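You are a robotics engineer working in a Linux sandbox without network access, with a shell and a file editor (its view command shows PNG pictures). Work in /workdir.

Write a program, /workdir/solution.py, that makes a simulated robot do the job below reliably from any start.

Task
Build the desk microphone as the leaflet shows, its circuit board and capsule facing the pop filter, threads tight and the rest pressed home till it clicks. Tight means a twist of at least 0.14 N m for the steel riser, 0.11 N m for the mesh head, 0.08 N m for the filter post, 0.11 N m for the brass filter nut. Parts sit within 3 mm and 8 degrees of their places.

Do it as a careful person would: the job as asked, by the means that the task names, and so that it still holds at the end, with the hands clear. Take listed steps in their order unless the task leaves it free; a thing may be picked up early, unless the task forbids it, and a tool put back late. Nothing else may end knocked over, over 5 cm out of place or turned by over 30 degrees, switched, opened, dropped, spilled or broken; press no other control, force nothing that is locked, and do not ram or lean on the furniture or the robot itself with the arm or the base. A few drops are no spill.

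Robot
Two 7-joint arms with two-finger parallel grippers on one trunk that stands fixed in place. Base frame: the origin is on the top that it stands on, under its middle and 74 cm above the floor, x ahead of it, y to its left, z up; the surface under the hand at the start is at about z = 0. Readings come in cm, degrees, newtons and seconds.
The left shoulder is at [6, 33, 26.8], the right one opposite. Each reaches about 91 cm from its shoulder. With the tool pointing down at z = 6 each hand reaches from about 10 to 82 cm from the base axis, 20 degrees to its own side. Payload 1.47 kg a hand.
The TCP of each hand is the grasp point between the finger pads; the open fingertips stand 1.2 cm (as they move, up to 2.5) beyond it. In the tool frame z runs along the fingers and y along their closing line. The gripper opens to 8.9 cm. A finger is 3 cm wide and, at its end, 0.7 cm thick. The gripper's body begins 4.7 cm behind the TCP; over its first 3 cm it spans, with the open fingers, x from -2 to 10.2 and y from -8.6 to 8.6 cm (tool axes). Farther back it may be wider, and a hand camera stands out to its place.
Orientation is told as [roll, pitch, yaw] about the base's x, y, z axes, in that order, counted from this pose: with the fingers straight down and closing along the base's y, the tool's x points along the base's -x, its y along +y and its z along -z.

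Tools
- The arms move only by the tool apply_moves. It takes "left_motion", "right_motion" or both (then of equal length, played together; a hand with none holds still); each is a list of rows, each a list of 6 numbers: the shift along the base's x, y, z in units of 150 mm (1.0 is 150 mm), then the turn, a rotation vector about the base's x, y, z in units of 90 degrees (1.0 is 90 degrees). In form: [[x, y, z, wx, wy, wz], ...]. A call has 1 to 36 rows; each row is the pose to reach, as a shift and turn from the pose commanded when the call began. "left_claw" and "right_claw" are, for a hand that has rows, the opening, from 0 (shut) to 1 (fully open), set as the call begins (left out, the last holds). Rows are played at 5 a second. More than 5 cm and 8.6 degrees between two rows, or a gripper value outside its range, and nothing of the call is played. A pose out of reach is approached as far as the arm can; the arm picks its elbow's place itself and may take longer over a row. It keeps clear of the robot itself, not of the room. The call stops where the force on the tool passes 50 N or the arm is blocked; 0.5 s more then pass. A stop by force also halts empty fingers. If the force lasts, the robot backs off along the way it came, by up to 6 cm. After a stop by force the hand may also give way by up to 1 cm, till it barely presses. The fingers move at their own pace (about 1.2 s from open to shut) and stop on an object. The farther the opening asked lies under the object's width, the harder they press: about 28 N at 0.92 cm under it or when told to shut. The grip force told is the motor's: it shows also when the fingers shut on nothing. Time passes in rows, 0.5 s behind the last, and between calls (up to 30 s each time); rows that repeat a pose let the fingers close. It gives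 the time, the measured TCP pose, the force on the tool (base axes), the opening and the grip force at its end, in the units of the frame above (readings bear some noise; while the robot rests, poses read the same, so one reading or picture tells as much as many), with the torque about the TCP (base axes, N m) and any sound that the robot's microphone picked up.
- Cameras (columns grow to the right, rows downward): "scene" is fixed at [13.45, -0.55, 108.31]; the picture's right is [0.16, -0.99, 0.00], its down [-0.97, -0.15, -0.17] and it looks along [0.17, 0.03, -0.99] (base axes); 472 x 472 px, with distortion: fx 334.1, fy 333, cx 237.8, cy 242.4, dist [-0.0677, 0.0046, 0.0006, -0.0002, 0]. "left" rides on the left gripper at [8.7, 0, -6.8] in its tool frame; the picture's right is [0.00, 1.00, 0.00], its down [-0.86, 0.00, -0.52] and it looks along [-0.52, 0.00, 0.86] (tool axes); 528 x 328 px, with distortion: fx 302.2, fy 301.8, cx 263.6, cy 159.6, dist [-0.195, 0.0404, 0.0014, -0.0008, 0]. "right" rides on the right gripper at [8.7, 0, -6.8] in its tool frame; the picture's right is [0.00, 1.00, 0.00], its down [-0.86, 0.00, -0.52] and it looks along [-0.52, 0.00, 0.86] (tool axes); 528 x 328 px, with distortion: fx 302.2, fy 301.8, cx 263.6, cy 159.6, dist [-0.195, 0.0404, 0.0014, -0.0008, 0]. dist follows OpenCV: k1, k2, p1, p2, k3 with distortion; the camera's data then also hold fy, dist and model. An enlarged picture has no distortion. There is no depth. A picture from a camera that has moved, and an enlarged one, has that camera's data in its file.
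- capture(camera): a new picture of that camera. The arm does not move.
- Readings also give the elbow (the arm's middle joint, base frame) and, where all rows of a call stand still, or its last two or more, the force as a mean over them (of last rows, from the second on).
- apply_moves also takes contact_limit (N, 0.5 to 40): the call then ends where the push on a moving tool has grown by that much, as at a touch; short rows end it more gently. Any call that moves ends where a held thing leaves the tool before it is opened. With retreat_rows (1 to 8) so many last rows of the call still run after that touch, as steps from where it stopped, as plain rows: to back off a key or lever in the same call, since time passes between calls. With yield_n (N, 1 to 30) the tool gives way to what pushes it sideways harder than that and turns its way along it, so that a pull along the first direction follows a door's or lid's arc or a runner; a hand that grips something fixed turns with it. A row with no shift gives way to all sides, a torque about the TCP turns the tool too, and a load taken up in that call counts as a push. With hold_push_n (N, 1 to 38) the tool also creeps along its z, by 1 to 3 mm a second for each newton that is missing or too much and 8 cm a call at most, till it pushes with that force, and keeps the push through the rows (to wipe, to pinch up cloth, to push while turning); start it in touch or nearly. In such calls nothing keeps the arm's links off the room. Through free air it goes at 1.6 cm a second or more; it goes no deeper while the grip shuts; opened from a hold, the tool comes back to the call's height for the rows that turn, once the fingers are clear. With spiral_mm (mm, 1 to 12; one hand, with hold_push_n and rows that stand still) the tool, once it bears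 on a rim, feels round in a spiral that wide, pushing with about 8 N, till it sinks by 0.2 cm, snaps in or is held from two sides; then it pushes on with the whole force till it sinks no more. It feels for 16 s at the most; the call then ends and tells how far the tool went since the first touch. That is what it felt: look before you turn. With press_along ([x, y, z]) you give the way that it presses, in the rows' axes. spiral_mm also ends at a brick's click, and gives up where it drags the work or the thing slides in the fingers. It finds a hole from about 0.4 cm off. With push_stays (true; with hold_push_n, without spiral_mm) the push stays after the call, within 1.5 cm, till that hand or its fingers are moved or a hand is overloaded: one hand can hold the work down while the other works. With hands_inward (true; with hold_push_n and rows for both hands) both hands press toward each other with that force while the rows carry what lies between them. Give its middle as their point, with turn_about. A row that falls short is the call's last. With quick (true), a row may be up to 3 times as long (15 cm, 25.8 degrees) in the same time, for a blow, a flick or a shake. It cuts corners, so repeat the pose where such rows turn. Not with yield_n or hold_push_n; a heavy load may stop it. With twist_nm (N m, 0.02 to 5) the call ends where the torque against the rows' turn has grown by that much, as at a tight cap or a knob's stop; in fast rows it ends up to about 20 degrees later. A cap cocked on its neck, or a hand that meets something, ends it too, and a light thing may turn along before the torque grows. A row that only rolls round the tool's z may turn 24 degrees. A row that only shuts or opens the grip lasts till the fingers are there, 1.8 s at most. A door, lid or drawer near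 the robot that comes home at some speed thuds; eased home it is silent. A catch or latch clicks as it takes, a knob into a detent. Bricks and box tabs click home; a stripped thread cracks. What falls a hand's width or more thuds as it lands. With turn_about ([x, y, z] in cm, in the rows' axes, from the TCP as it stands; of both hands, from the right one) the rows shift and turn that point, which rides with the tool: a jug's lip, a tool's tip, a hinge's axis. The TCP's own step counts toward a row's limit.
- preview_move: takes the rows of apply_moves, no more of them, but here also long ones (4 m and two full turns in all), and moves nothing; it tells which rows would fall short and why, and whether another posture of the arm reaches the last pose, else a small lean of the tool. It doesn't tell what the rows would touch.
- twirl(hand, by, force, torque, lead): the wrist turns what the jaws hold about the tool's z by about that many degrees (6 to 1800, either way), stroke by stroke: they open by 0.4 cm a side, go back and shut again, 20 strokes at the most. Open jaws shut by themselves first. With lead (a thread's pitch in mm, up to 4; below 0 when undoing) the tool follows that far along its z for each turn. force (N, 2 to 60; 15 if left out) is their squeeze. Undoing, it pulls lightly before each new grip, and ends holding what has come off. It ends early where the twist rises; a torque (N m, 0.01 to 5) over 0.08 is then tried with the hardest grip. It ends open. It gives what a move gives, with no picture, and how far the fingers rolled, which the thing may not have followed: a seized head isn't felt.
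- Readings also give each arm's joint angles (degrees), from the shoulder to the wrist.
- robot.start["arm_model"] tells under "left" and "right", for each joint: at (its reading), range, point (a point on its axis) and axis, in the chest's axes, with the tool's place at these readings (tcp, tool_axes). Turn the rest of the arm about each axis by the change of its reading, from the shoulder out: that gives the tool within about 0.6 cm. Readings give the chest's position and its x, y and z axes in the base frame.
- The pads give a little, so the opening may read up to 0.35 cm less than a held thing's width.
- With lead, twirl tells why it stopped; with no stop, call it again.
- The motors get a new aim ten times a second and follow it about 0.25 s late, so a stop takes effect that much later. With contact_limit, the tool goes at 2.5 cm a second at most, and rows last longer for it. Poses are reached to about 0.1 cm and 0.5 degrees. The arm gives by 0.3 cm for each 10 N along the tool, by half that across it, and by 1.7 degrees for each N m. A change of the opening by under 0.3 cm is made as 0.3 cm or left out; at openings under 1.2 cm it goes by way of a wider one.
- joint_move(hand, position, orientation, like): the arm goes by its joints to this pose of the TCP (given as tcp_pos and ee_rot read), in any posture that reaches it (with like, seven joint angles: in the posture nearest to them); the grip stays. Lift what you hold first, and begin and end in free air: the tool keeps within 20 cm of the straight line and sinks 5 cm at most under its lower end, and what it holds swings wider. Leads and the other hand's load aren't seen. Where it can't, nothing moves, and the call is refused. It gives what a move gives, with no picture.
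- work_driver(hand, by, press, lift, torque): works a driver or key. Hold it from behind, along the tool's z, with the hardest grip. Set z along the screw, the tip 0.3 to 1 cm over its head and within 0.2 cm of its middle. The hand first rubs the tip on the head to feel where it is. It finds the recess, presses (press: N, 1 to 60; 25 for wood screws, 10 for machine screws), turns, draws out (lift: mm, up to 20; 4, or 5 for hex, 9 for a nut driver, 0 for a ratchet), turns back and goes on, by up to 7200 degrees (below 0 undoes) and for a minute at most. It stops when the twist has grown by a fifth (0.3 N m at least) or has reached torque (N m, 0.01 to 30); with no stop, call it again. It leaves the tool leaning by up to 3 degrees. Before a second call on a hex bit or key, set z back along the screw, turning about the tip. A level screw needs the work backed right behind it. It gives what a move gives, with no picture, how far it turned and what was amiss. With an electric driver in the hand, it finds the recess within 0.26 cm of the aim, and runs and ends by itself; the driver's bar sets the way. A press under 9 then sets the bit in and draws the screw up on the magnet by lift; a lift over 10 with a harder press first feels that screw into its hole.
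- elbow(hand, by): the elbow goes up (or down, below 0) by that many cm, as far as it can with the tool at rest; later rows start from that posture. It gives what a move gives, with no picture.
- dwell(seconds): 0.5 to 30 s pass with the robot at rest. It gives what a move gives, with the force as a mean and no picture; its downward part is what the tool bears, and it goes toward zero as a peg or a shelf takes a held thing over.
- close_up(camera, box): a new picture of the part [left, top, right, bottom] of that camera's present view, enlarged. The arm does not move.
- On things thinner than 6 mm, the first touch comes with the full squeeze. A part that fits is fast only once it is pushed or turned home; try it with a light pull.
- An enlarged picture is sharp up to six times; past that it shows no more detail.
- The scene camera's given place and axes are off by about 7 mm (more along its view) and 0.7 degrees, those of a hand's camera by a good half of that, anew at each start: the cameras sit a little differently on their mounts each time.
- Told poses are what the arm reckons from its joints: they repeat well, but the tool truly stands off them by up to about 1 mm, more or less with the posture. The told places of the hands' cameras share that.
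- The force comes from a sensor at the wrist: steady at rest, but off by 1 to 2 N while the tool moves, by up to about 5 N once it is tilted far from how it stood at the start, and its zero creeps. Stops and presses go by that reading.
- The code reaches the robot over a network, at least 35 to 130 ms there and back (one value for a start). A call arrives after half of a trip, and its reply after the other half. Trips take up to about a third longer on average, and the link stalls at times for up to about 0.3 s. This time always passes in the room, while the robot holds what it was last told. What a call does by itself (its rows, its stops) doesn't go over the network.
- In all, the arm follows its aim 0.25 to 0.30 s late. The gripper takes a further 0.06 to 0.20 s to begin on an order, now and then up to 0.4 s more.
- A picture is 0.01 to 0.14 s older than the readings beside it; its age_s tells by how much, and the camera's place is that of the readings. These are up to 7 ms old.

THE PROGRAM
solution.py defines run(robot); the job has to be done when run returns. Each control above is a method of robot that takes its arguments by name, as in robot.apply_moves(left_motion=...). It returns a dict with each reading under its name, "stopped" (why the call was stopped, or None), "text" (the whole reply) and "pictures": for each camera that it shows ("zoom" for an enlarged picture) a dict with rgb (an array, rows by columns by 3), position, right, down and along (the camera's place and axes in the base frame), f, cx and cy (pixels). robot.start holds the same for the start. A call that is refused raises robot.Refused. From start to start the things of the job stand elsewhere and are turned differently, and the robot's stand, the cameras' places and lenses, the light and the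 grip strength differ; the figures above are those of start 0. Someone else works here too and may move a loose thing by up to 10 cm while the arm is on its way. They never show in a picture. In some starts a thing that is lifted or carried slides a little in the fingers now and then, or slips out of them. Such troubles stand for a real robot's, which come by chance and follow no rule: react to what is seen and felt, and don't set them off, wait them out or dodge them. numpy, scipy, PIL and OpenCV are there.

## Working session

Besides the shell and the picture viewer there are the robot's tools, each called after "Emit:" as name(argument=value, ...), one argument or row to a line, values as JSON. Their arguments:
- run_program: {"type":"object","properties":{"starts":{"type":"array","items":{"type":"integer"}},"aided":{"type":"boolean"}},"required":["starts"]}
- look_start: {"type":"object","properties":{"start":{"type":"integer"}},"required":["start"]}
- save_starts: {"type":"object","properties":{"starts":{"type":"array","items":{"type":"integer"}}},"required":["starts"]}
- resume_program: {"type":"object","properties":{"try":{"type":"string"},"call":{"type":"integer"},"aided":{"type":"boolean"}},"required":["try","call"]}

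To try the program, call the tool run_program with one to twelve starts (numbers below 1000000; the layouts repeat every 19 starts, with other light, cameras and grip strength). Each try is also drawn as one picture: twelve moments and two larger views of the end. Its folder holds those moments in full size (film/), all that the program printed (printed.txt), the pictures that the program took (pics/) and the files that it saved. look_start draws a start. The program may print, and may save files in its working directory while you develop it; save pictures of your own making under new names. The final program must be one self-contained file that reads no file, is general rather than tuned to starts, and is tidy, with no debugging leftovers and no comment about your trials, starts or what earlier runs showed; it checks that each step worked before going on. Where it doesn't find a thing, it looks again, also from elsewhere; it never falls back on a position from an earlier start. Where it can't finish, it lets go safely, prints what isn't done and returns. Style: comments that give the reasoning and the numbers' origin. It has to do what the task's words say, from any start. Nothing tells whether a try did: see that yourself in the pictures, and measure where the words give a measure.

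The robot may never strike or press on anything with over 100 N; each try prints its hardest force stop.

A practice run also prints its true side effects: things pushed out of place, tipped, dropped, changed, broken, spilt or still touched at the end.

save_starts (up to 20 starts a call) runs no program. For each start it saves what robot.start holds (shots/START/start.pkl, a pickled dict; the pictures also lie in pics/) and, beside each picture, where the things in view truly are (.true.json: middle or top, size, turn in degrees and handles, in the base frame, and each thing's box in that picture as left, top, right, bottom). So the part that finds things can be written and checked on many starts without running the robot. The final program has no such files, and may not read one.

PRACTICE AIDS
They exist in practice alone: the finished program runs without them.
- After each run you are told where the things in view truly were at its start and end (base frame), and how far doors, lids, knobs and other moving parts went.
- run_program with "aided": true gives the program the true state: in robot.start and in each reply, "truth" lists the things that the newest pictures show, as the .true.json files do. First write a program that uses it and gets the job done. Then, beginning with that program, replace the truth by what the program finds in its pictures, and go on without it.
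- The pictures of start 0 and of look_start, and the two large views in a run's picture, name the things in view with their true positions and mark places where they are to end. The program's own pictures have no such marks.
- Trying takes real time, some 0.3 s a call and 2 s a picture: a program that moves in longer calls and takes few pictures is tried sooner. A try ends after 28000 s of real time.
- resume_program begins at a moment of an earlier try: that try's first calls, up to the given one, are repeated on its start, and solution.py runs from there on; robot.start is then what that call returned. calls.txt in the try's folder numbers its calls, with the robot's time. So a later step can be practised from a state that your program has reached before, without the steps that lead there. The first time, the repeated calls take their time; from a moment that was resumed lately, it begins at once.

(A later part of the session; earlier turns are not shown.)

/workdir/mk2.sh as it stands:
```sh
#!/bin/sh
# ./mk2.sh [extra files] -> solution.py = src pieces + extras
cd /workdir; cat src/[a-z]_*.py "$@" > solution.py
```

```bash
cd /workdir
for s in 40 47; do echo == $s; grep -h "TAKE\|put down\|shut in\|Setback\|Not done" runs/047_start$s/log.txt | cut -c1-130 | sed -n '1,30p'; done; echo == 45;  awk -F'[][ ]' '$2>=180 && $2<=240' runs/047_start45/log.txt | cut -c1-160; grep FINAL runs/047_start45/log.txt | cut -c1-200
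```

```text
== 40
[83 86s]    shut in []
[83 86s] TAKE riser left next_grips at [20.5  3.2  3. ] yaw -222 lean 24 w 2.20/4.00
[91 99s] ## Setback: the mount has been moved.
[91 99s] TAKE riser left next_grips at [21.   4.2  3. ] yaw -224 lean 24 w 2.20/4.00
[107 122s] ## Setback: the riser slipped out of the fingers.
[114 131s] TAKE riser right shifting_grips at [15.2  8.8  2.6] yaw -42 lean 0 w 2.20/4.00
[121 143s] ## Setback: the deck has been moved.
[121 143s] TAKE riser right shifting_grips at [15.2  8.8  2.6] yaw -42 lean 0 w 2.20/4.00
[141 174s]    put down ['[0.2 0.  0. ] tilt 90.0/90[20. 15.  1.]']
[141 174s] TAKE riser right next_grips at [19.9 15.   3. ] yaw 17 lean 24 w 2.20/4.00
[165 222s]    put down ['[ 0.1 -0.1  0. ] tilt 0.0/0[ 44. -33.   3.]']
[165 222s] TAKE riser right next_grips at [ 44. -33.   4.] yaw -177 lean 0 w 2.20/4.00
[189 272s]    put down ['[ 0.1 -0.1  0. ] tilt 0.0/0[ 44. -33.   3.]']
[189 272s] TAKE riser right next_grips at [ 44. -33.   4.] yaw -180 lean 0 w 2.20/4.00
[197 292s] ## Setback: the deck has been moved.
[197 292s] TAKE riser right next_grips at [ 44. -33.   4.] yaw -150 lean 0 w 2.20/4.00
[213 330s] ## Setback: the riser slipped out of the fingers.
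[220 336s] TAKE riser right next_grips at [ 44.5 -32.9   4. ] yaw -150 lean 0 w 2.20/4.00
[239 382s]    put down ['[0.1 0.1 0. ] tilt 0.0/0[ 44. -33.   3.]']
[239 382s] TAKE post right next_grips at [ 45.5 -20.3  12.4] yaw -160 lean 0 w 1.35/3.15
[260 427s] ## Setback: the post slipped out of the fingers.
[269 435s] TAKE post right next_grips at [ 53.9 -22.5  12.4] yaw -170 lean 0 w 1.35/3.15
[286 477s] ## Setback: the post slipped out of the fingers.
[293 485s] TAKE post right next_grips at [ 55.8 -23.2  12.4] yaw -170 lean 0 w 1.35/3.15
[312 535s]    put down ['[0.1  0.1  0.01] tilt 0.5/0[ 56. -24.   7.]']
[312 535s] TAKE head right shifting_grips at [ 34.8 -23.5   2.9] yaw -228 lean 0 w 4.06/5.86
[333 589s]    put down ['[ 0.1  -0.1  -0.07] tilt 90.0/90[ 56. -36.   2.]']
[333 589s] TAKE frame right next_grips at [ 43.8 -11.7   3. ] yaw 54 lean 30 w 3.90/5.70
[343 610s] ## Setback: the mount has been moved.
[343 610s] TAKE frame right next_grips at [ 44.1 -11.5   3. ] yaw 53 lean 30 w 3.90/5.70
== 47
[46 62s]    shut in ['frame', 'deck']
[46 62s] TAKE frame left shifting_grips at [11.7  0.6  2.4] yaw -177 lean 20 w 6.60/8.40
[65 102s]    put down ['[-0.3  -0.3   0.05] tilt 90.0/90[38. -3.  2.]']
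[65 102s] TAKE deck left shifting_grips at [ 11.6 -24.9   2.9] yaw -120 lean 20 w 4.00/5.75
[87 141s]    put down ['[-0.  -0.1  0. ] tilt 0.0/0[32. 21.  1.]']
[87 141s] TAKE riser right next_grips at [ 45.6 -14.4   3. ] yaw -94 lean 24 w 2.20/4.00
[107 182s]    put down ['[-0.1 -0.1  0. ] tilt 0.0/0[ 56. -24.   2.]']
[107 182s] TAKE riser right next_grips at [ 56. -24.   4.] yaw -174 lean 0 w 2.20/4.00
[126 220s] ## Setback: the riser slipped out of the fingers.
[164 280s] TAKE riser right next_grips at [ 56.1 -24.    4. ] yaw -170 lean 0 w 2.20/4.00
[181 318s] ## Setback: the riser slipped out of the fingers.
[187 325s] TAKE riser right shifting_grips at [ 59.1 -22.8   2.6] yaw -140 lean 0 w 2.20/4.00
[206 357s]    put down ['[-0.1 -0.1  0. ] tilt 90.0/90[ 56. -27.   1.]']
[206 357s] TAKE riser right next_grips at [ 56.  -26.9   3. ] yaw -79 lean 24 w 2.20/4.00
[222 379s] ## Setback: the jaws missed the riser.
[228 385s] TAKE riser right next_grips at [ 54.8 -34.    3. ] yaw -94 lean 24 w 2.20/4.00
[247 423s]    put down ['[ 0.  -0.1 -0. ] tilt 0.0/0[ 56. -36.   2.]']
[247 423s] TAKE riser right next_grips at [ 56. -36.   4.] yaw -184 lean 0 w 2.20/4.00
[268 473s]    put down ['[0. 0. 0.] tilt 0.0/0[ 56. -36.   3.]']
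[268 473s] TAKE riser right next_grips at [ 56. -36.   4.] yaw -184 lean 0 w 2.20/4.00
[289 523s]    put down ['[ 0.  -0.3  0. ] tilt 0.0/0[ 56. -36.   3.]']
[289 523s] TAKE post right next_grips at [ 42.1 -24.9  12.4] yaw -170 lean 0 w 1.35/3.15
[309 568s] ## Setback: the post slipped out of the fingers.
[315 573s] TAKE post right next_grips at [ 43.1 -20.5  12.4] yaw -160 lean 0 w 1.35/3.15
[335 618s]    put down ['[ 0.  -0.2  0. ] tilt 0.0/0[ 44. -18.   7.]']
[335 618s] TAKE capsule right next_grips at [ 44.  -33.1   3. ] yaw 51 lean 35 w 2.74/4.54
[359 671s]    put down ['[ 0.1  -0.1   0.01] tilt 0.0/0 yaw 1.4[ 44. -33.   2.]']
[359 671s] TAKE ring left next_grips at [ 21.7 -26.6   2.5] yaw 60 lean 0 w 4.16/5.96
[379 718s] ## Setback: the ring slipped out of the fingers.
[386 732s] TAKE nut left next_grips at [ 30.5 -18.2   3. ] yaw -240 lean 0 w 2.00/3.80
== 45
[182 314s]    identify [34. 26.] mount 1.43 [ 0.04  0.06 -0.05] tilt 180.0/180
[182 314s] LANDED mount [33.0, 26.0, 1.3] tilt 180 foot frame [ 1.6 11.6  1.3] belief [ 0.04  0.06 -0.05] tilt 180.0/180
[182 314s] TAKE mount left next_grips at [33.  25.8  2.7] yaw 90 lean 35 w 5.78/7.09
[189 324s]    confirm mount True 11 1.32 [-0.02 -0.03  0.05] tilt 180.0/180
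[192 334s]    taken w 5.8 [ 0.03 -0.05 -0.06] tilt 179.8/180
[201 356s]    put down ['no truthFalse']
[207 362s]    identify [46. 39.] None
[208 362s]    identify [29. 16.] None
[211 369s]    identify [ 4. 18.] None
[212 369s]    identify [29. 16.] None
[215 377s]    identify [29. 16.] None
[218 382s]    identify [46. 40.] None
[219 382s]    identify [29. 16.] None
[223 393s]    identify [46. 40.] None
[224 393s]    identify [29. 16.] None
[227 400s]    identify [ 19. -61.] None
[228 400s]    identify [29. 16.] None
[236 416s]    identify [46. 39.] None
[237 416s]    identify [55. 63.] None
[238 416s]    identify [29. 16.] None
[330 577s] FINAL riser [-0.  -0.1 -0. ] t0; mount [ 7.4 28.7 -5.6] t180; frame [ 0.7 18.5 -8.6] t90 y77; board [12.  17.2 -9.8] t0 y-52; sleeve [-8.  12.  -9.3] t0; deck [ 20.7   9.6 -13.9] t0; capsul
```

```bash
cd /workdir && cat tr.py state.py | head -70
```

```text
from stress import *
from state import state
from builtins import print
def trace(bench,part,grips,goals,limit=14):
    options=[]; rooms=[]
    for hand in bench.hands:
        things = bench.things(hand, [part])
        burden = (0.3 * (hand.strain(part.centre()) + hand.strain(bench.foot.T[:3, 3])))
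        for grip in grips(part):
            room = gap(grip.T, hand_shape(grip.width + LEAST_SLACK), things)
            rooms.append((round(float(room),1),hand.side[0],round(wrap(yaw_of(grip.T))),round(angle_between(grip.T[:3,2],-Z)),len(hand.postures(grip.T))))
            if room > 0.15:
                for q in hand.postures(grip.T):
                    merit = min(room, 2.5) + grip.merit - burden - 0.004 * abs(q[6]) - 0.05 * max(0, 25 - hand.chain.margin(q))
                    options.append((merit, hand, things, grip, room, q))
    print(len(options),'options', sorted(rooms,reverse=True)[:8])
    for _, hand, things, grip, room, q in sorted(options, key=lambda option: -option[0])[:limit]:
        opening = min(grip.width + np.clip(2 * room, LEAST_SLACK, 1.8), FULL_OPENING)
        shape, load = hand_shape(opening), Load(part, inv(grip.T) @ part.T, grip.width, grip.R)
        msg=[]
        for back, eye in approaches(part, grip):
            rise = through(grip.T, shifted(grip.T, back), eye)
            c=is_clear([grip.T] + rise, shape, things, 0.0)
            q_eye = traced(hand.chain, q, rise, things) if c else None
            higher = q_eye is not None and next(ways_up(hand.chain, q_eye, eye, shape, things), None)
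            m='blocked' if not c else 'untraced' if q_eye is None else 'noup' if not higher else 'ok'
            if higher:
                gl=list(islice(goals(bench,hand,load),30))
                m+=' goals %d carry %s'%(len(gl),any(carry_ways(bench, hand, q, grip.T, load, iter(gl), 14)))
            msg.append(m)
        print(hand.side,'yaw %.0f lean %.0f room %.1f'%(yaw_of(grip.T),angle_between(grip.T[:3,2],-Z),room),q.round(),msg)
# rebuild the program's belief at call n of a run, for planner tests
from plansim import *
def state(run,n):
    s=int(run.split('start')[1])%19; b=fake(s); d=[d for d in views(run) if d['n']<=n][-1]
    for P in [b.foot]+list(b.loose):
        if P.name in d['seats']: b.built_in(P)
        else: P.T=d['poses'][P.name]
    C=b.clutter; C.filled=f=np.load(f'runs/{run}/clutter.npy'); C.balls=balls(C.cells[f&~binary_erosion(f,border_value=1)],0.8*CELL)
    return b
def why(b,part,grips):
    for hand in b.hands:
        things=b.things(hand,[part])
        for g in grips(part):
            room=gap(g.T,hand_shape(g.width+LEAST_SLACK),things)
            print(hand.side,g.T[:3,3].round(1),'yaw %.0f lean %.0f room %.1f'%(yaw_of(g.T),angle_between(g.T[:3,2],-Z),room),len(hand.postures(g.T)))
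```

```bash
cd /workdir && ls && wc -l src/*.py && cat mk2.sh && cat rep.sh && cat dev.py | head -80
```

```text
cams0.pkl
clut.py
dev.py
dims.pkl
drop.py
exp1.py
exp_base.py
exp_common.py
exp_common2.py
explore1.py
explore2.py
f1.py
f2.py
held.py
lastlog.sh
layouts.py
lib0.py
m1.py
m2.py
m3.py
m4.py
m5.py
m6.py
m7.py
meas.py
mk.sh
mk2.sh
mont.py
nd.py
nutexp.py
pics
plansim.py
r.py
r1.py
rep.sh
runs
s1.py
shots
slips.py
solution.py
spy.py
src
start0
state.py
stats.py
stress.py
sub.py
thr.py
tr.py
x1.py
   112 src/a_geom.py
   148 src/b_shapes.py
   121 src/c_parts.py
   189 src/d_view.py
    76 src/e_arm.py
   138 src/f_find.py
    47 src/g_lens.py
   224 src/h_hand.py
   134 src/i_room.py
   234 src/j_bench.py
   260 src/k_plan.py
    91 src/l_work.py
   342 src/m_build.py
    95 src/n_run.py
  2211 total
#!/bin/sh
# ./mk2.sh [extra files] -> solution.py = src pieces + extras
cd /workdir; cat src/[a-z]_*.py "$@" > solution.py
#!/bin/sh
# rep.sh RUN : the program's prints (but seated/turned), events, per start
for d in runs/$1_start*; do echo "== $d"; grep -E '##|CRASH|HEARD|STOP|MOVES|NO CLICK|shut in \[.+\]|END' $d/log.txt | grep -vE '## (seated|[a-z]+ turned)' | cut -c1-170; done
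import pickle,glob,numpy as np,cv2
from PIL import Image
np.set_printoptions(precision=3,suppress=True,linewidth=170)
def data(run):
    D=pickle.load(open(run+'/data.pkl','rb'))
    for d in D: d['z']['rgb']=cv2.imdecode(d['z']['rgb'],1)
    return D
def sheet(ims,cols,scale=1,out='/tmp/m.png',gamma=0.7,labels=None):
    ims=[np.array(i) for i in ims]
    ims=[cv2.resize((255*(i/255.)**gamma).astype(np.uint8),None,fx=scale,fy=scale,interpolation=cv2.INTER_AREA if scale<1 else cv2.INTER_CUBIC) for i in ims]
    h=max(i.shape[0] for i in ims); w=max(i.shape[1] for i in ims)
    W=np.zeros((h*((len(ims)+cols-1)//cols),w*cols,3),np.uint8)
    for k,i in enumerate(ims):
        if i.ndim==2: i=np.dstack([i]*3)
        if labels: i=cv2.putText(np.ascontiguousarray(i),str(labels[k]),(2,11),0,.4,(255,255,0),1)
        W[k//cols*h:k//cols*h+i.shape[0],k%cols*w:k%cols*w+i.shape[1]]=i
    Image.fromarray(W).save(out)
def src(*names):
    import glob
    return ''.join(open(f).read() for n in names for f in sorted(glob.glob(f'/workdir/src/{n}_*.py')))
def views(run):
    return pickle.load(open(f'/workdir/runs/{run}/views.pkl','rb'))
LOADER='''
def mkview(d):
    v=View(dict(rgb=cv2.imdecode(d['jpg'],1),f=d['f'][0],fy=d['f'][1],cx=d['c'][0],cy=d['c'][1],dist=d['dist']),d['T']@d['mount'])
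    v.blocked=v.cover(finger_solids(d['opening']),d['T'],0.01*v.focal[0]); return v
def draw(v,solids,T,im=None,col=(255,0,0),others=()):
    im=v.rgb.copy() if im is None else im
    p,_=edges_of(solids,v,others)[1](T)
    for u in v.project(p).round().astype(int): cv2.circle(im,tuple(u.tolist()),1,col,-1) if abs(u).max()<5000 else 0
    return im
'''
```

```bash
cd /workdir && cat src/l_work.py
```

```text
# ======================================================================================
# Taking, carrying and putting down.
# ======================================================================================
def take(bench, plan):
    try:
        grasp(bench, plan)
    except Setback as setback:
        plan.part.upsets += isinstance(setback, Moved)
        if not isinstance(setback, Moved) or plan.part.upsets % 3 == 0:
            plan.part.shunned.append((plan.hand, plan.grip.T))      # the next attempt takes another grip
        raise


def grasp(bench, plan):
    """Goes down to the part, looking at it from high and from close by, and shuts the jaws on it."""
    part, hand = plan.part, plan.hand
    bench.ready(hand)
    hand.jump(plan.descent[0], plan.q)
    there = plan.descent[1:] + plan.approach
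    if not (hand.can_follow(there) and any(hand.can_follow(there + poses + goal[1:]) for poses, goal in plan.onward)):
        raise Setback(f"the {hand.side} arm can't take the {part.name} that way")
    bench.check(hand)
    hand.follow(plan.descent[1:] + plan.descent[-1:], plan.opening)
    bench.check(hand)
    if not bench.confirm(hand, part, bench.loose):
        part.lose()
        raise Moved(f"the {part.name} isn't where it was")
    grip = min(plan.grips(part), key=lambda grip: sum(apart(grip.T, plan.grip.T) / np.array([1, 10])), default=None)
    if grip is None or not alike(grip.T, plan.grip.T, 1.5, 15) or abs(grip.width - plan.grip.width) > 0.4:
        raise Moved(f'the {part.name} lies otherwise than it seemed')
    over = shifted(grip.T, plan.back)
    if not is_clear([over] + way(over, grip.T), hand_shape(hand.opening), bench.things(hand, [part]), -0.15):
        raise Setback(f'the {part.name} is too close to something')
    hand.follow(through(hand.T, over))
    if hand.go(grip.T, step=0.5, contact_limit=5) and not alike(hand.T, grip.T, 0.3, 3):
        hand.go(over)
        raise Setback(f'the hand met something on its way to the {part.name}')
    G = inv(hand.T) @ part.T
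    G[1, 3] = (inv(grip.T) @ part.T)[1, 3]      # the jaws centre it
    hand.jaws(0)
    if not -0.45 < hand.opening - grip.width < 0.25:    # the pads give a little
        hand.jaws(plan.opening)
        hand.go(over)
        part.lose()
        raise Setback(f'the jaws missed the {part.name}')
    hand.load = Load(part, G, hand.opening, grip.R)


def carry(bench, hand, goals):
    """Brings the held part to the first of the goals that it can, and returns that goal."""
    for poses, goal in carry_ways(bench, hand, hand.q, hand.T, hand.load, goals(bench, hand, hand.load)):
        if hand.can_follow(poses + goal[1:]):
            hand.follow(poses + poses[-1:])
            return goal
    raise NoWay(f'there is no way to carry the {hand.load.part.name}')


def let_go(hand, load, slack):
    """Opens the jaws and lifts them off the part."""
    hand.load = None
    top = apply(hand.T @ load.G, load.part.corners)[:, 2].max() + 0.5       # the fingers may have slid down it
    hand.jaws(load.width + slack)
    hand.rise(top + 1 - headroom(hand.T, hand_shape(hand.opening)), step=1.0)


def lower(hand, by):
    """Lowers the held part, by so much at most, till what is under it is felt."""
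    zero, lowest = hand.force, shifted(hand.T, -by * Z)
    for _ in range(3):      # the sensor's noise may end the way down early
        if not hand.go(lowest, step=0.12, contact_limit=2.5) or (hand.force - zero)[2] > 1.5:
            break
    hand.ease(zero)


def put_down(bench, hand):
    """Sets the held part onto a free spot; if it hasn't been lifted yet and can't be, it stays where it is."""
    part = hand.load.part
    try:
        goal = carry(bench, hand, bench_goals)[-1]
    except NoWay:
        if not alike(hand.T @ hand.load.G, part.T, 0.3, 5):
            raise
        part.shunned.append((hand, hand.T))
    else:
        lower(hand, hand.height - goal[2, 3] + 0.8)
        part.T, part.merit, part.shunned = part.righted(goal @ hand.load.G), 0.0, []
        if all(abs(part.T[2, 2] - rest[2, 2]) > 0.03 for rest in part.rests):
            part.lose()     # it will tip over into one of its rests
    let_go(hand, hand.load, 1.6)
```

```bash
cd /workdir && cat src/m_build.py src/n_run.py
```

```text
# ======================================================================================
# Building a part in.
# ======================================================================================
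def measure_foot(bench, hand):
    """Measures the foot anew by its plate: it may have been moved, or have turned with a thread."""
    view, foot = hand.view(), bench.foot
    sight = edges_of(foot.solids[:1], view, placed(foot.solids[1:], foot.T))
    T = settle(sight, foot.T, (X, Y), 1.5, Z, 6)
    T, support = fit_edges([sight], T, freedom([0.5 * X, 0.5 * Y], [3 * Z]))
    if support < 0.2:       # a true fit has 0.4 or more
        hand.rise(HIGH + 4 - hand.height)
        before = foot.T
        foot.lose()
        bench.look(hand)
        foot.T = before if foot.T is None else foot.T       # enough to keep clear of it till the hand is empty
        raise Moved("the foot isn't where it was")
    foot.T = T
    return support


def measure_held(hand, within=np.inf):
    """Measures how the part sits in the fingers, or just its stretch within so many cm of its axis.
    They fix it along y, but it can slide and swivel between them."""
    part, held = hand.load.part, hand.T @ hand.load.G
    view = hand.view(apply(held, part.corners[np.hypot(*part.corners.T[:2]) < within]), 1.3)
    view.blocked[:] = False
    held = hand.T @ hand.load.G
    sight = edges_of(part.solids, view, placed(finger_solids(hand.opening)[::4], hand.T))
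    x, y, z = hand.T[:3, :3].T
    depth = part.height + (held[2, 3] - hand.height) + tip_reach(hand.opening)      # of its top between the fingers
    slide, swivel = (np.clip(depth - 0.3, 0.1, 3.6), 10) if within == np.inf else (0.1, 0)      # a stretch shows neither
    fits = []
    for slid in np.arange(0, slide, 0.35):
        T = settle(sight, shifted(held, slid * z), (x, 0.3 * y), 0.8, y, swivel)
        shifts = [0.3 * x, 0.1 * y, (0.2 if slid or not swivel else 0.05) * z]
        T, support = fit_edges([sight], T, freedom(shifts, [0.3 * swivel * y], lever=(T - hand.T)[:3, 3] @ x * x))
        # A shift along the line of sight hardly shows, so the fit that needs the least change is preferred.
        fits.append((support - 0.05 * bool(slid) - 0.5 * abs((part.centre(T) - part.centre(held)) @ x), support, T))
    _, support, T = max(fits, key=lambda fit: fit[0])
    if support < 0.2:       # a true fit has 0.33 or more
        raise Setback(f"the {part.name} doesn't sit in the fingers as it should")
    hand.load = hand.load._replace(G=inv(hand.T) @ T)
    return support


def measure_target(bench, hand, step):
    """Measures the top of what the part goes onto, and returns the foot's pose that goes with it."""
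    foot = bench.foot
    target = [solid for solid in foot.solids[1:] if np.linalg.norm(solid.place[:2, 3] - step.xy) < 1
              and apply(solid.place, solid.corners())[:, 2].max() > step.rim - 5.6]
    if hand.load.part.name == 'nut':
        del target[1:]      # only the post: the filter droops till the nut holds it
    others = placed([solid for solid in foot.solids if solid not in target], foot.T)
    corners = np.vstack([apply(foot.T @ solid.place, solid.corners()) for solid in target])
    sight = edges_of(target, hand.view(corners[corners[:, 2] > step.rim - 5.6], 1.0), others)
    T = settle(sight, foot.T, (X, Y), 0.6)
    return fit_edges([sight], T, freedom([0.3 * X, 0.3 * Y], [2 * Z] * (hand.load.part.name == 'board')))


def measure_seated(bench, hand, part, turns=(0,), droop=0):
    """Looks for a part on its seat, turned by one of these angles. Returns by how much it is, or None if it isn't there."""
    foot, step = bench.foot, STEPS[part.name]
    seats = [foot.T @ pose([*step.xy, step.home], rot(Z, turn) @ rot(X, droop)) for turn in turns]
    view = hand.view(np.vstack([apply(T, part.corners) for T in seats]), 0.8)
    sight = edges_of(part.solids, view, placed(foot.solids, foot.T))
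    unsure = freedom([0.2 * X, 0.2 * Y, 0.02 * droop * Z], [2 * Z * (part.name in ROLLS)], turn=0.5 + 0.1 * droop)
    fits = [fit_edges([sight], settle(sight, T, (X, Y), 0.4, Z, 3 * (len(turns) > 1)), unsure) for T in seats]
    T, support = max(fits, key=lambda fit: fit[1])
    print('seated', part.name, round(support, 2))
    return wrap(heading(T[:3, 0]) - bench.foot_yaw()) if support > 0.2 else None


def aim(bench, hand, step, goal):
    """Brings the held part right over its seat, and tells whether it got there without touching anything."""
    spin = inv(bench.foot.T @ pose([*step.xy, step.home])) @ goal[1] @ hand.load.G

    def hover(foot, back=0.0):
        T = foot @ pose([*step.xy, step.rim + 0.8], spin[:3, :3]) @ pose(-back * Y)
        T = pose(T[:3, 3], align(T[:3, 2], Z) @ T[:3, :3]) @ inv(hand.load.G)
        return not hand.follow(way(hand.T, T, 0.5) + [T], contact_limit=5)

    measure_foot(bench, hand)
    measure_held(hand)
    if hand.load.part.name == 'filter':     # its arm hides the stud; drawn back, it shows the hole right beside it
        if not hover(bench.foot.T, 1.7):
            return False
        measure_held(hand, 2.0)
    T, support = measure_target(bench, hand, step)
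    return hover(T if support > 0.15 else bench.foot.T)


def insert(hand, step, zero):
    """Lowers the part till it sits, and tells whether it does. Where it stops short, it is pushed
    lightly, and then felt round with. Its height is known to about 0.1 cm."""
    def short():
        return (hand.T @ hand.load.G)[2, 3] - step.sits

    over = hand.T
    allowed = min(0.25, 0.4 * (step.rim - step.sits))       # the deck's rim is only 0.27 cm over its seat
    for k in range(7):
        if not hand.rise(-short() - 0.6, step=0.15, contact_limit=3):
            return False        # there is nothing under it
        before = short()
        hand.push(4.5)
        stuck = short() > max(allowed, before - 0.2)
        if stuck and hand.load.part.name == 'filter':       # the spiral's 8 N would swivel it in the jaws
            hand.follow(through(hand.T, over, shifted(over, 0.18 * level(yaw_of(over) + 120 * k + 60 * (k > 2)))))
            continue
        if stuck:
            hand.push(8, spiral_mm=3)
            allowed = 0.5 if 'two sides' in hand.stopped else 0.25      # it may have slid in the fingers unseen
        if short() < allowed:
            hand.ease(zero, (1, 1, 0))
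            return short() > -0.5 and np.linalg.norm((hand.T - over)[:2, 3]) < 0.6      # else it is beside its seat
        hand.ease(zero)
    return False


def press(hand, zero):
    """Presses the part till it clicks, which takes about 20 N, and tells whether it did. The arm's give turns up to
    half of a push sideways, which would cock the part; so each small step also gives way to the force from the side."""
    for _ in range(30):
        push = hand.force - zero
        if 'snap' in hand.sounds or push[2] > 34:
            break
        hand.nudge(push * GIVE * [1, 1, 0] - 0.15 * Z)
    for share in (0.4, 0.6, 1.0):
        hand.ease(zero, (1, 1, share))
    return 'snap' in hand.sounds


def snap_in(hand, zero):
    """Presses the held part home. One that is cocked drops straight when it is let go, and is then pressed again."""
    load, hand.load, level_grip = hand.load, None, hand.T
    clicked = press(hand, zero)
    if not clicked:
        hand.jaws(load.width + 0.8)
        hand.go(level_grip)
        hand.jaws(0)
        if abs(hand.opening - load.width) > 0.4:
            load.part.lose(hand.T[:3, 3])
            let_go(hand, load, 1.6)
            raise Setback(f'the {load.part.name} has sprung off its seat')
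        clicked = press(hand, zero)
    hand.load = load._replace(width=hand.opening)
    return clicked


def seat(bench, hand, goal):
    """Sets the held part onto its seat, and presses it home if it has a catch."""
    part = hand.load.part
    for _ in range(3):
        aimed = aim(bench, hand, STEPS[part.name], goal)
        hand.rest_a_moment()
        over, zero, hand.sounds = hand.T, hand.force, ''
        if aimed and insert(hand, STEPS[part.name], zero) and (part.name not in SNAPS or snap_in(hand, zero)):
            return hand.ease(zero)
        hand.follow(way(hand.T, over, 0.5) + through(over, at_height(over, goal[0][2, 3]), goal[0]))
    raise Setback(f"the {part.name} doesn't go in")


class Wrench:
    """The hand at work on a thread: it turns the part through a window of yaws, lets go, and turns back."""

    def __init__(self, hand, window):
        self.hand, self.window, self.part, self.width = hand, window, hand.load.part, hand.load.width
        self.step, self.thread = STEPS[self.part.name], THREADS[self.part.name]
        self.axis, self.first = (hand.T @ hand.load.G)[:3, 3], yaw_of(hand.T)
        self.total, self.slack = 0.0, 0.0       # degrees turned; the twist that is read with the jaws open
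        self.taken_at = 0.0                     # where in the window the jaws were shut; None while they are open
        hand.load = None

    def used(self):
        """How far through the window the hand has come."""
        return wrap(self.first - yaw_of(self.hand.T) - self.window / 2) + self.window / 2

    def rolled(self, T, by, pace):
        """The poses that turn T clockwise about the thread's axis, by up to pace degrees a row."""
        centred = np.linalg.norm((T[:3, 3] - self.axis)[:2]) < 0.2      # only a row that merely rolls may be long
        count = int(np.ceil(abs(by) / (pace if centred else min(pace, 8))))
        return [turned(T, rot(Z, -by * (k + 1) / count), self.axis) for k in range(count)]

    def roll(self, by, pace, **options):
        """Returns whether a limit among the options ended the turn."""
        hand, poses = self.hand, self.rolled(self.hand.T, by, pace)
        stopped = hand.follow(poses + poses[-1:], **options)
        strain = (hand.T - poses[-1])[:3, 3] * [1, 1, 0]
        if not stopped and np.linalg.norm(strain) > 0.2:        # the thread has held the hand back: its axis lies elsewhere
            hand.nudge(strain)
            if abs(by) > 50:
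                self.axis[:2] += np.linalg.solve((np.eye(3) - rot(Z, -by))[:2, :2], strain[:2])
        return stopped

    def release(self):
        if self.taken_at is not None:
            self.total, self.taken_at = self.total + self.used() - self.taken_at, None
            self.hand.jaws(self.width + 1.0)

    def regrip(self, at=0.0):
        """Takes hold anew, so far into the window."""
        hand, step = self.hand, self.step
        self.release()
        if hand.opening > self.width + 1.3:
            hand.jaws(self.width + 1.0)
        height = step.sits - (step.sits - step.home) * np.clip(self.total / self.thread.turn, 0, 1)
        centred = pose([*self.axis[:2], height + step.tips + tip_reach(self.width)], tool_axes(yaw_of(hand.T)))
        poses = way(hand.T, centred, 1.0) + self.rolled(centred, at - self.used(), 22)
        hand.follow(poses + poses[-1:] * 3)
        force, self.slack = hand.force, hand.torque[2]
        hand.jaws(0)
        self.taken_at = self.used()
        if abs(hand.opening - self.width) > 0.4:
            self.release()
            raise Setback(f'the {self.part.name} has fallen off its thread')
        self.axis[:2] += ((hand.force - force) * GIVE)[:2]      # the jaws have found the true axis

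    def run_down(self, until):
        """Turns till the thread seats, and tells whether it does before so many degrees have been turned in all.
        A stop comes some 0.3 s late, so the first stroke and those near the seat are slow."""
        while self.total < until - 5:
            stroke = min(self.window - self.used(), until - self.total)
            fast = 0 < self.total < 0.85 * self.thread.turn - stroke
            if self.roll(stroke, 20 if fast else 6, hold_push_n=3, twist_nm=0.15 if fast else 0.05) \
                    and self.draw_up(0.05, 20) > 0.04:
                return True
            self.regrip()
        return False

    def draw_up(self, goal, limit):
        """Turns in small steps, by limit at most, till the thread bears this twist; returns the most that it bore.
        The twist is read at rest, since a turning thread gives short peaks that are far higher."""
        self.regrip()
        twist = most = 0.0
        while twist < goal and limit > 0:
            by = np.clip((goal + 0.01 - twist) / self.thread.rate, 1, 4)
            if self.used() + by > self.window + 2:
                self.regrip()
            self.hand.nudge(yaw=-by)
            twist, limit = self.hand.torque[2] - self.slack, limit - by
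            most = max(most, twist)
        return most

    def back_off(self, by):
        while by > 5:
            stroke = min(by, self.window)
            self.regrip(stroke)
            self.roll(-stroke, 8)
            by -= stroke

    def tighten(self):
        """Runs the thread down and draws it up; returns the twist that it bore."""
        twist = self.draw_up(self.thread.goal, 60) if self.run_down(1.6 * self.thread.turn) else 0.0
        self.release()
        print(self.part.name, 'turned', round(self.total), 'twist', round(twist, 3))
        return twist

    def lift_off(self, by):
        self.release()
        self.hand.rise(self.part.height - self.step.tips + by, step=1.0)


def filter_error(bench, hand):
    """By how many degrees the filter is turned from its place, going by a picture from over the nut."""
    hand.jaws(7.2)
    measure_foot(bench, hand)
    error = measure_seated(bench, hand, next(part for part in bench.seats if part.name == 'filter'), range(-35, 21, 5))
    if error is None:
        raise GiveUp("the filter can't be made out under its nut")
    return error


def square_filter(bench, hand, error, goal):
    """Turns the filter to the goal (degrees off its place), by shutting the jaws on its disc there.
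    The open jaws take in a disc that is 15 degrees off; one that is farther off is pushed along."""
    over_nut, things = hand.T, bench.things(hand, [part for part in bench.seats if part.name == 'filter'])
    for half in sorted((90, -90), key=lambda half: abs(wrap(bench.foot_yaw() + half - yaw_of(over_nut)))):
        first, last = (bench.foot.T @ pose([*POST_XY, 0], rot(Z, turn)) @ pose([0, -5.0, 20.7], tool_axes(half))
                       for turn in (error - np.clip(error - goal, -15, 15), goal))
        poses = through(over_nut, at_height(first, hand.height), first, last)
        if is_clear([over_nut] + poses, hand_shape(6.0), things, -0.5) and hand.can_follow(poses):
            hand.jaws(6.0)
            if not hand.follow(poses, contact_limit=6):
                hand.jaws(0)
                hand.rest_a_moment()
                hand.jaws(3.0)
            return hand.follow(through(hand.T, at_height(hand.T, over_nut[2, 3]), over_nut))
    return None


def fasten_filter(bench, wrench):
    """The nut drags the filter round as it comes down, so that is squared a third of a turn before the nut seats.
    It can't be done later: a nut that has been drawn up would undo the post's thread and not its own."""
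    hand, thread = wrench.hand, wrench.thread
    seated = wrench.run_down(thread.turn - 120)
    for tries_left in (3, 2, 1, 0):
        wrench.lift_off(6)
        error = filter_error(bench, hand)
        if not tries_left or (seated and abs(error - 0.5) < 2.2):
            break
        if seated:
            wrench.back_off(120)
            wrench.lift_off(6)
        square_filter(bench, hand, error, 1.2)      # the nut takes about that much back
        wrench.regrip()
        seated = wrench.run_down(1.6 * thread.turn)
    wrench.regrip()
    twist = wrench.tighten()
    wrench.lift_off(6)
    error = filter_error(bench, hand)
    if error < -3:      # the nut has drawn the post further in, which can spare 8 degrees and still be tight
        square_filter(bench, hand, error, min(error + 8, -1))
        error = filter_error(bench, hand)
    if abs(error) > 4.4:        # which puts its middle 3 mm off
        print(f'Not done: the filter stands {error:.0f} degrees askew.')
    return twist


def screw_in(bench, hand, goal):
    load = hand.load
    wrench = Wrench(hand, SPIN * (len(goal) - 2))
    twist = fasten_filter(bench, wrench) if load.part.name == 'nut' else wrench.tighten()
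    if twist < wrench.thread.tight + 0.01:
        raise GiveUp(f"the {load.part.name} doesn't get tight")
    if load.part.name != 'nut':
        wrench.lift_off(1)


def build_in(bench, hand):
    part = hand.load.part
    goal = carry(bench, hand, seat_goals)
    seat(bench, hand, goal)
    part.lose(hand.T[:3, 3])        # unless it proves to be built in
    if part.name in THREADS:
        screw_in(bench, hand, goal)
    else:
        let_go(hand, hand.load, 1.0)
        turns, droop = (range(-20, 21, 5), 11) if part.name == 'filter' else ((0,), 0)      # it droops till the nut holds it
        if part.name not in SNAPS and measure_seated(bench, hand, part, turns, droop) is None:
            raise Setback(f"the {part.name} hasn't stayed on its seat")
    bench.built_in(part)


# ======================================================================================
# The job.
# ======================================================================================
def hindrances(bench, part):
    """The part itself, and then the parts near it or near its seat, the nearest first."""
    places = np.array([part.centre(), apply(bench.foot.T, [*STEPS[part.name].xy, 0])])
    spans = {other: cdist([other.centre()], places).min() - other.height for other in bench.loose if other.T is not None}
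    return sorted((other for other in spans if spans[other] < 18), key=lambda other: (other is not part, spans[other]))


def set_aside(bench, part):
    """Puts a part down on a free spot, upright if it can be turned on the way. Returns whether there is a way to."""
    for wary, grips in product((25, 5)[:1 + bool(part.shunned)], (next_grips, shifting_grips)):
        plan = plan_taking(bench, part, grips, bench_goals, wary)
        if plan:
            take(bench, plan)
            put_down(bench, plan.hand)
            return True
    return False


def advance(bench, part, cleared):
    """Does the next thing that the part needs: it is built in, or turned upright, or room is made for that."""
    ready = part.tilt() < 5
    plan = plan_taking(bench, part, next_grips, seat_goals if ready else bench_goals)
    if plan:
        take(bench, plan)
        return (build_in if ready else put_down)(bench, plan.hand)
    for other in hindrances(bench, part):
        if cleared.count(other) < (3 if other is part else 1) and set_aside(bench, other):
            return cleared.append(other)
    raise GiveUp(f'there is no way to take the {part.name}')


def shut_in(bench):
    """The parts that the growing microphone would leave no room to take."""
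    later, found = copy.copy(bench), []
    later.foot, later.loose, later.seats = copy.copy(bench.foot), list(bench.loose), {}
    for part in bench.loose:
        if part.T is not None and later.seats and np.linalg.norm(part.centre() - bench.foot.centre()) < 22 \
                and not plan_taking(later, part, next_grips, bench_goals):
            found.append(part)
        later.built_in(part)
    return found


def attempt(bench, part, action):
    """Does something with a part, from a known state: the hands empty, and the part and the foot in sight."""
    try:
        for hand in bench.hands:
            if hand.load:
                put_down(bench, hand)
        bench.search()
        for needed in (bench.foot, part):
            if needed.T is None:
                raise GiveUp(f"the {needed.name} can't be found")
        action()
        return True
    except Setback as setback:
        print(f'Setback: {setback}.')
        return False


def work_on(bench, part):
    cleared = []
    for _ in range(20):
        attempt(bench, part, lambda: advance(bench, part, cleared))
        if part in bench.seats:
            return
    raise GiveUp(f'the {part.name} could not be built in')


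def leave(bench):
    """Sets down whatever is still held, and takes both hands away."""
    for hand in bench.hands:
        with suppress(Setback):
            if hand.load:
                lower(hand, hand.height)
                let_go(hand, hand.load, 1.6)
        with suppress(Setback):
            bench.park(hand)


def run(robot):
    bench = Bench(robot)
    try:
        bench.survey()
        bench.search()
        for part in shut_in(bench) if bench.foot.T is not None else ():
            any(attempt(bench, part, lambda: set_aside(bench, part)) for _ in range(6))
        for part in list(bench.loose):
            work_on(bench, part)
    except (GiveUp, Setback) as reason:
        print(f'Not done: {reason}.')
    leave(bench)
```

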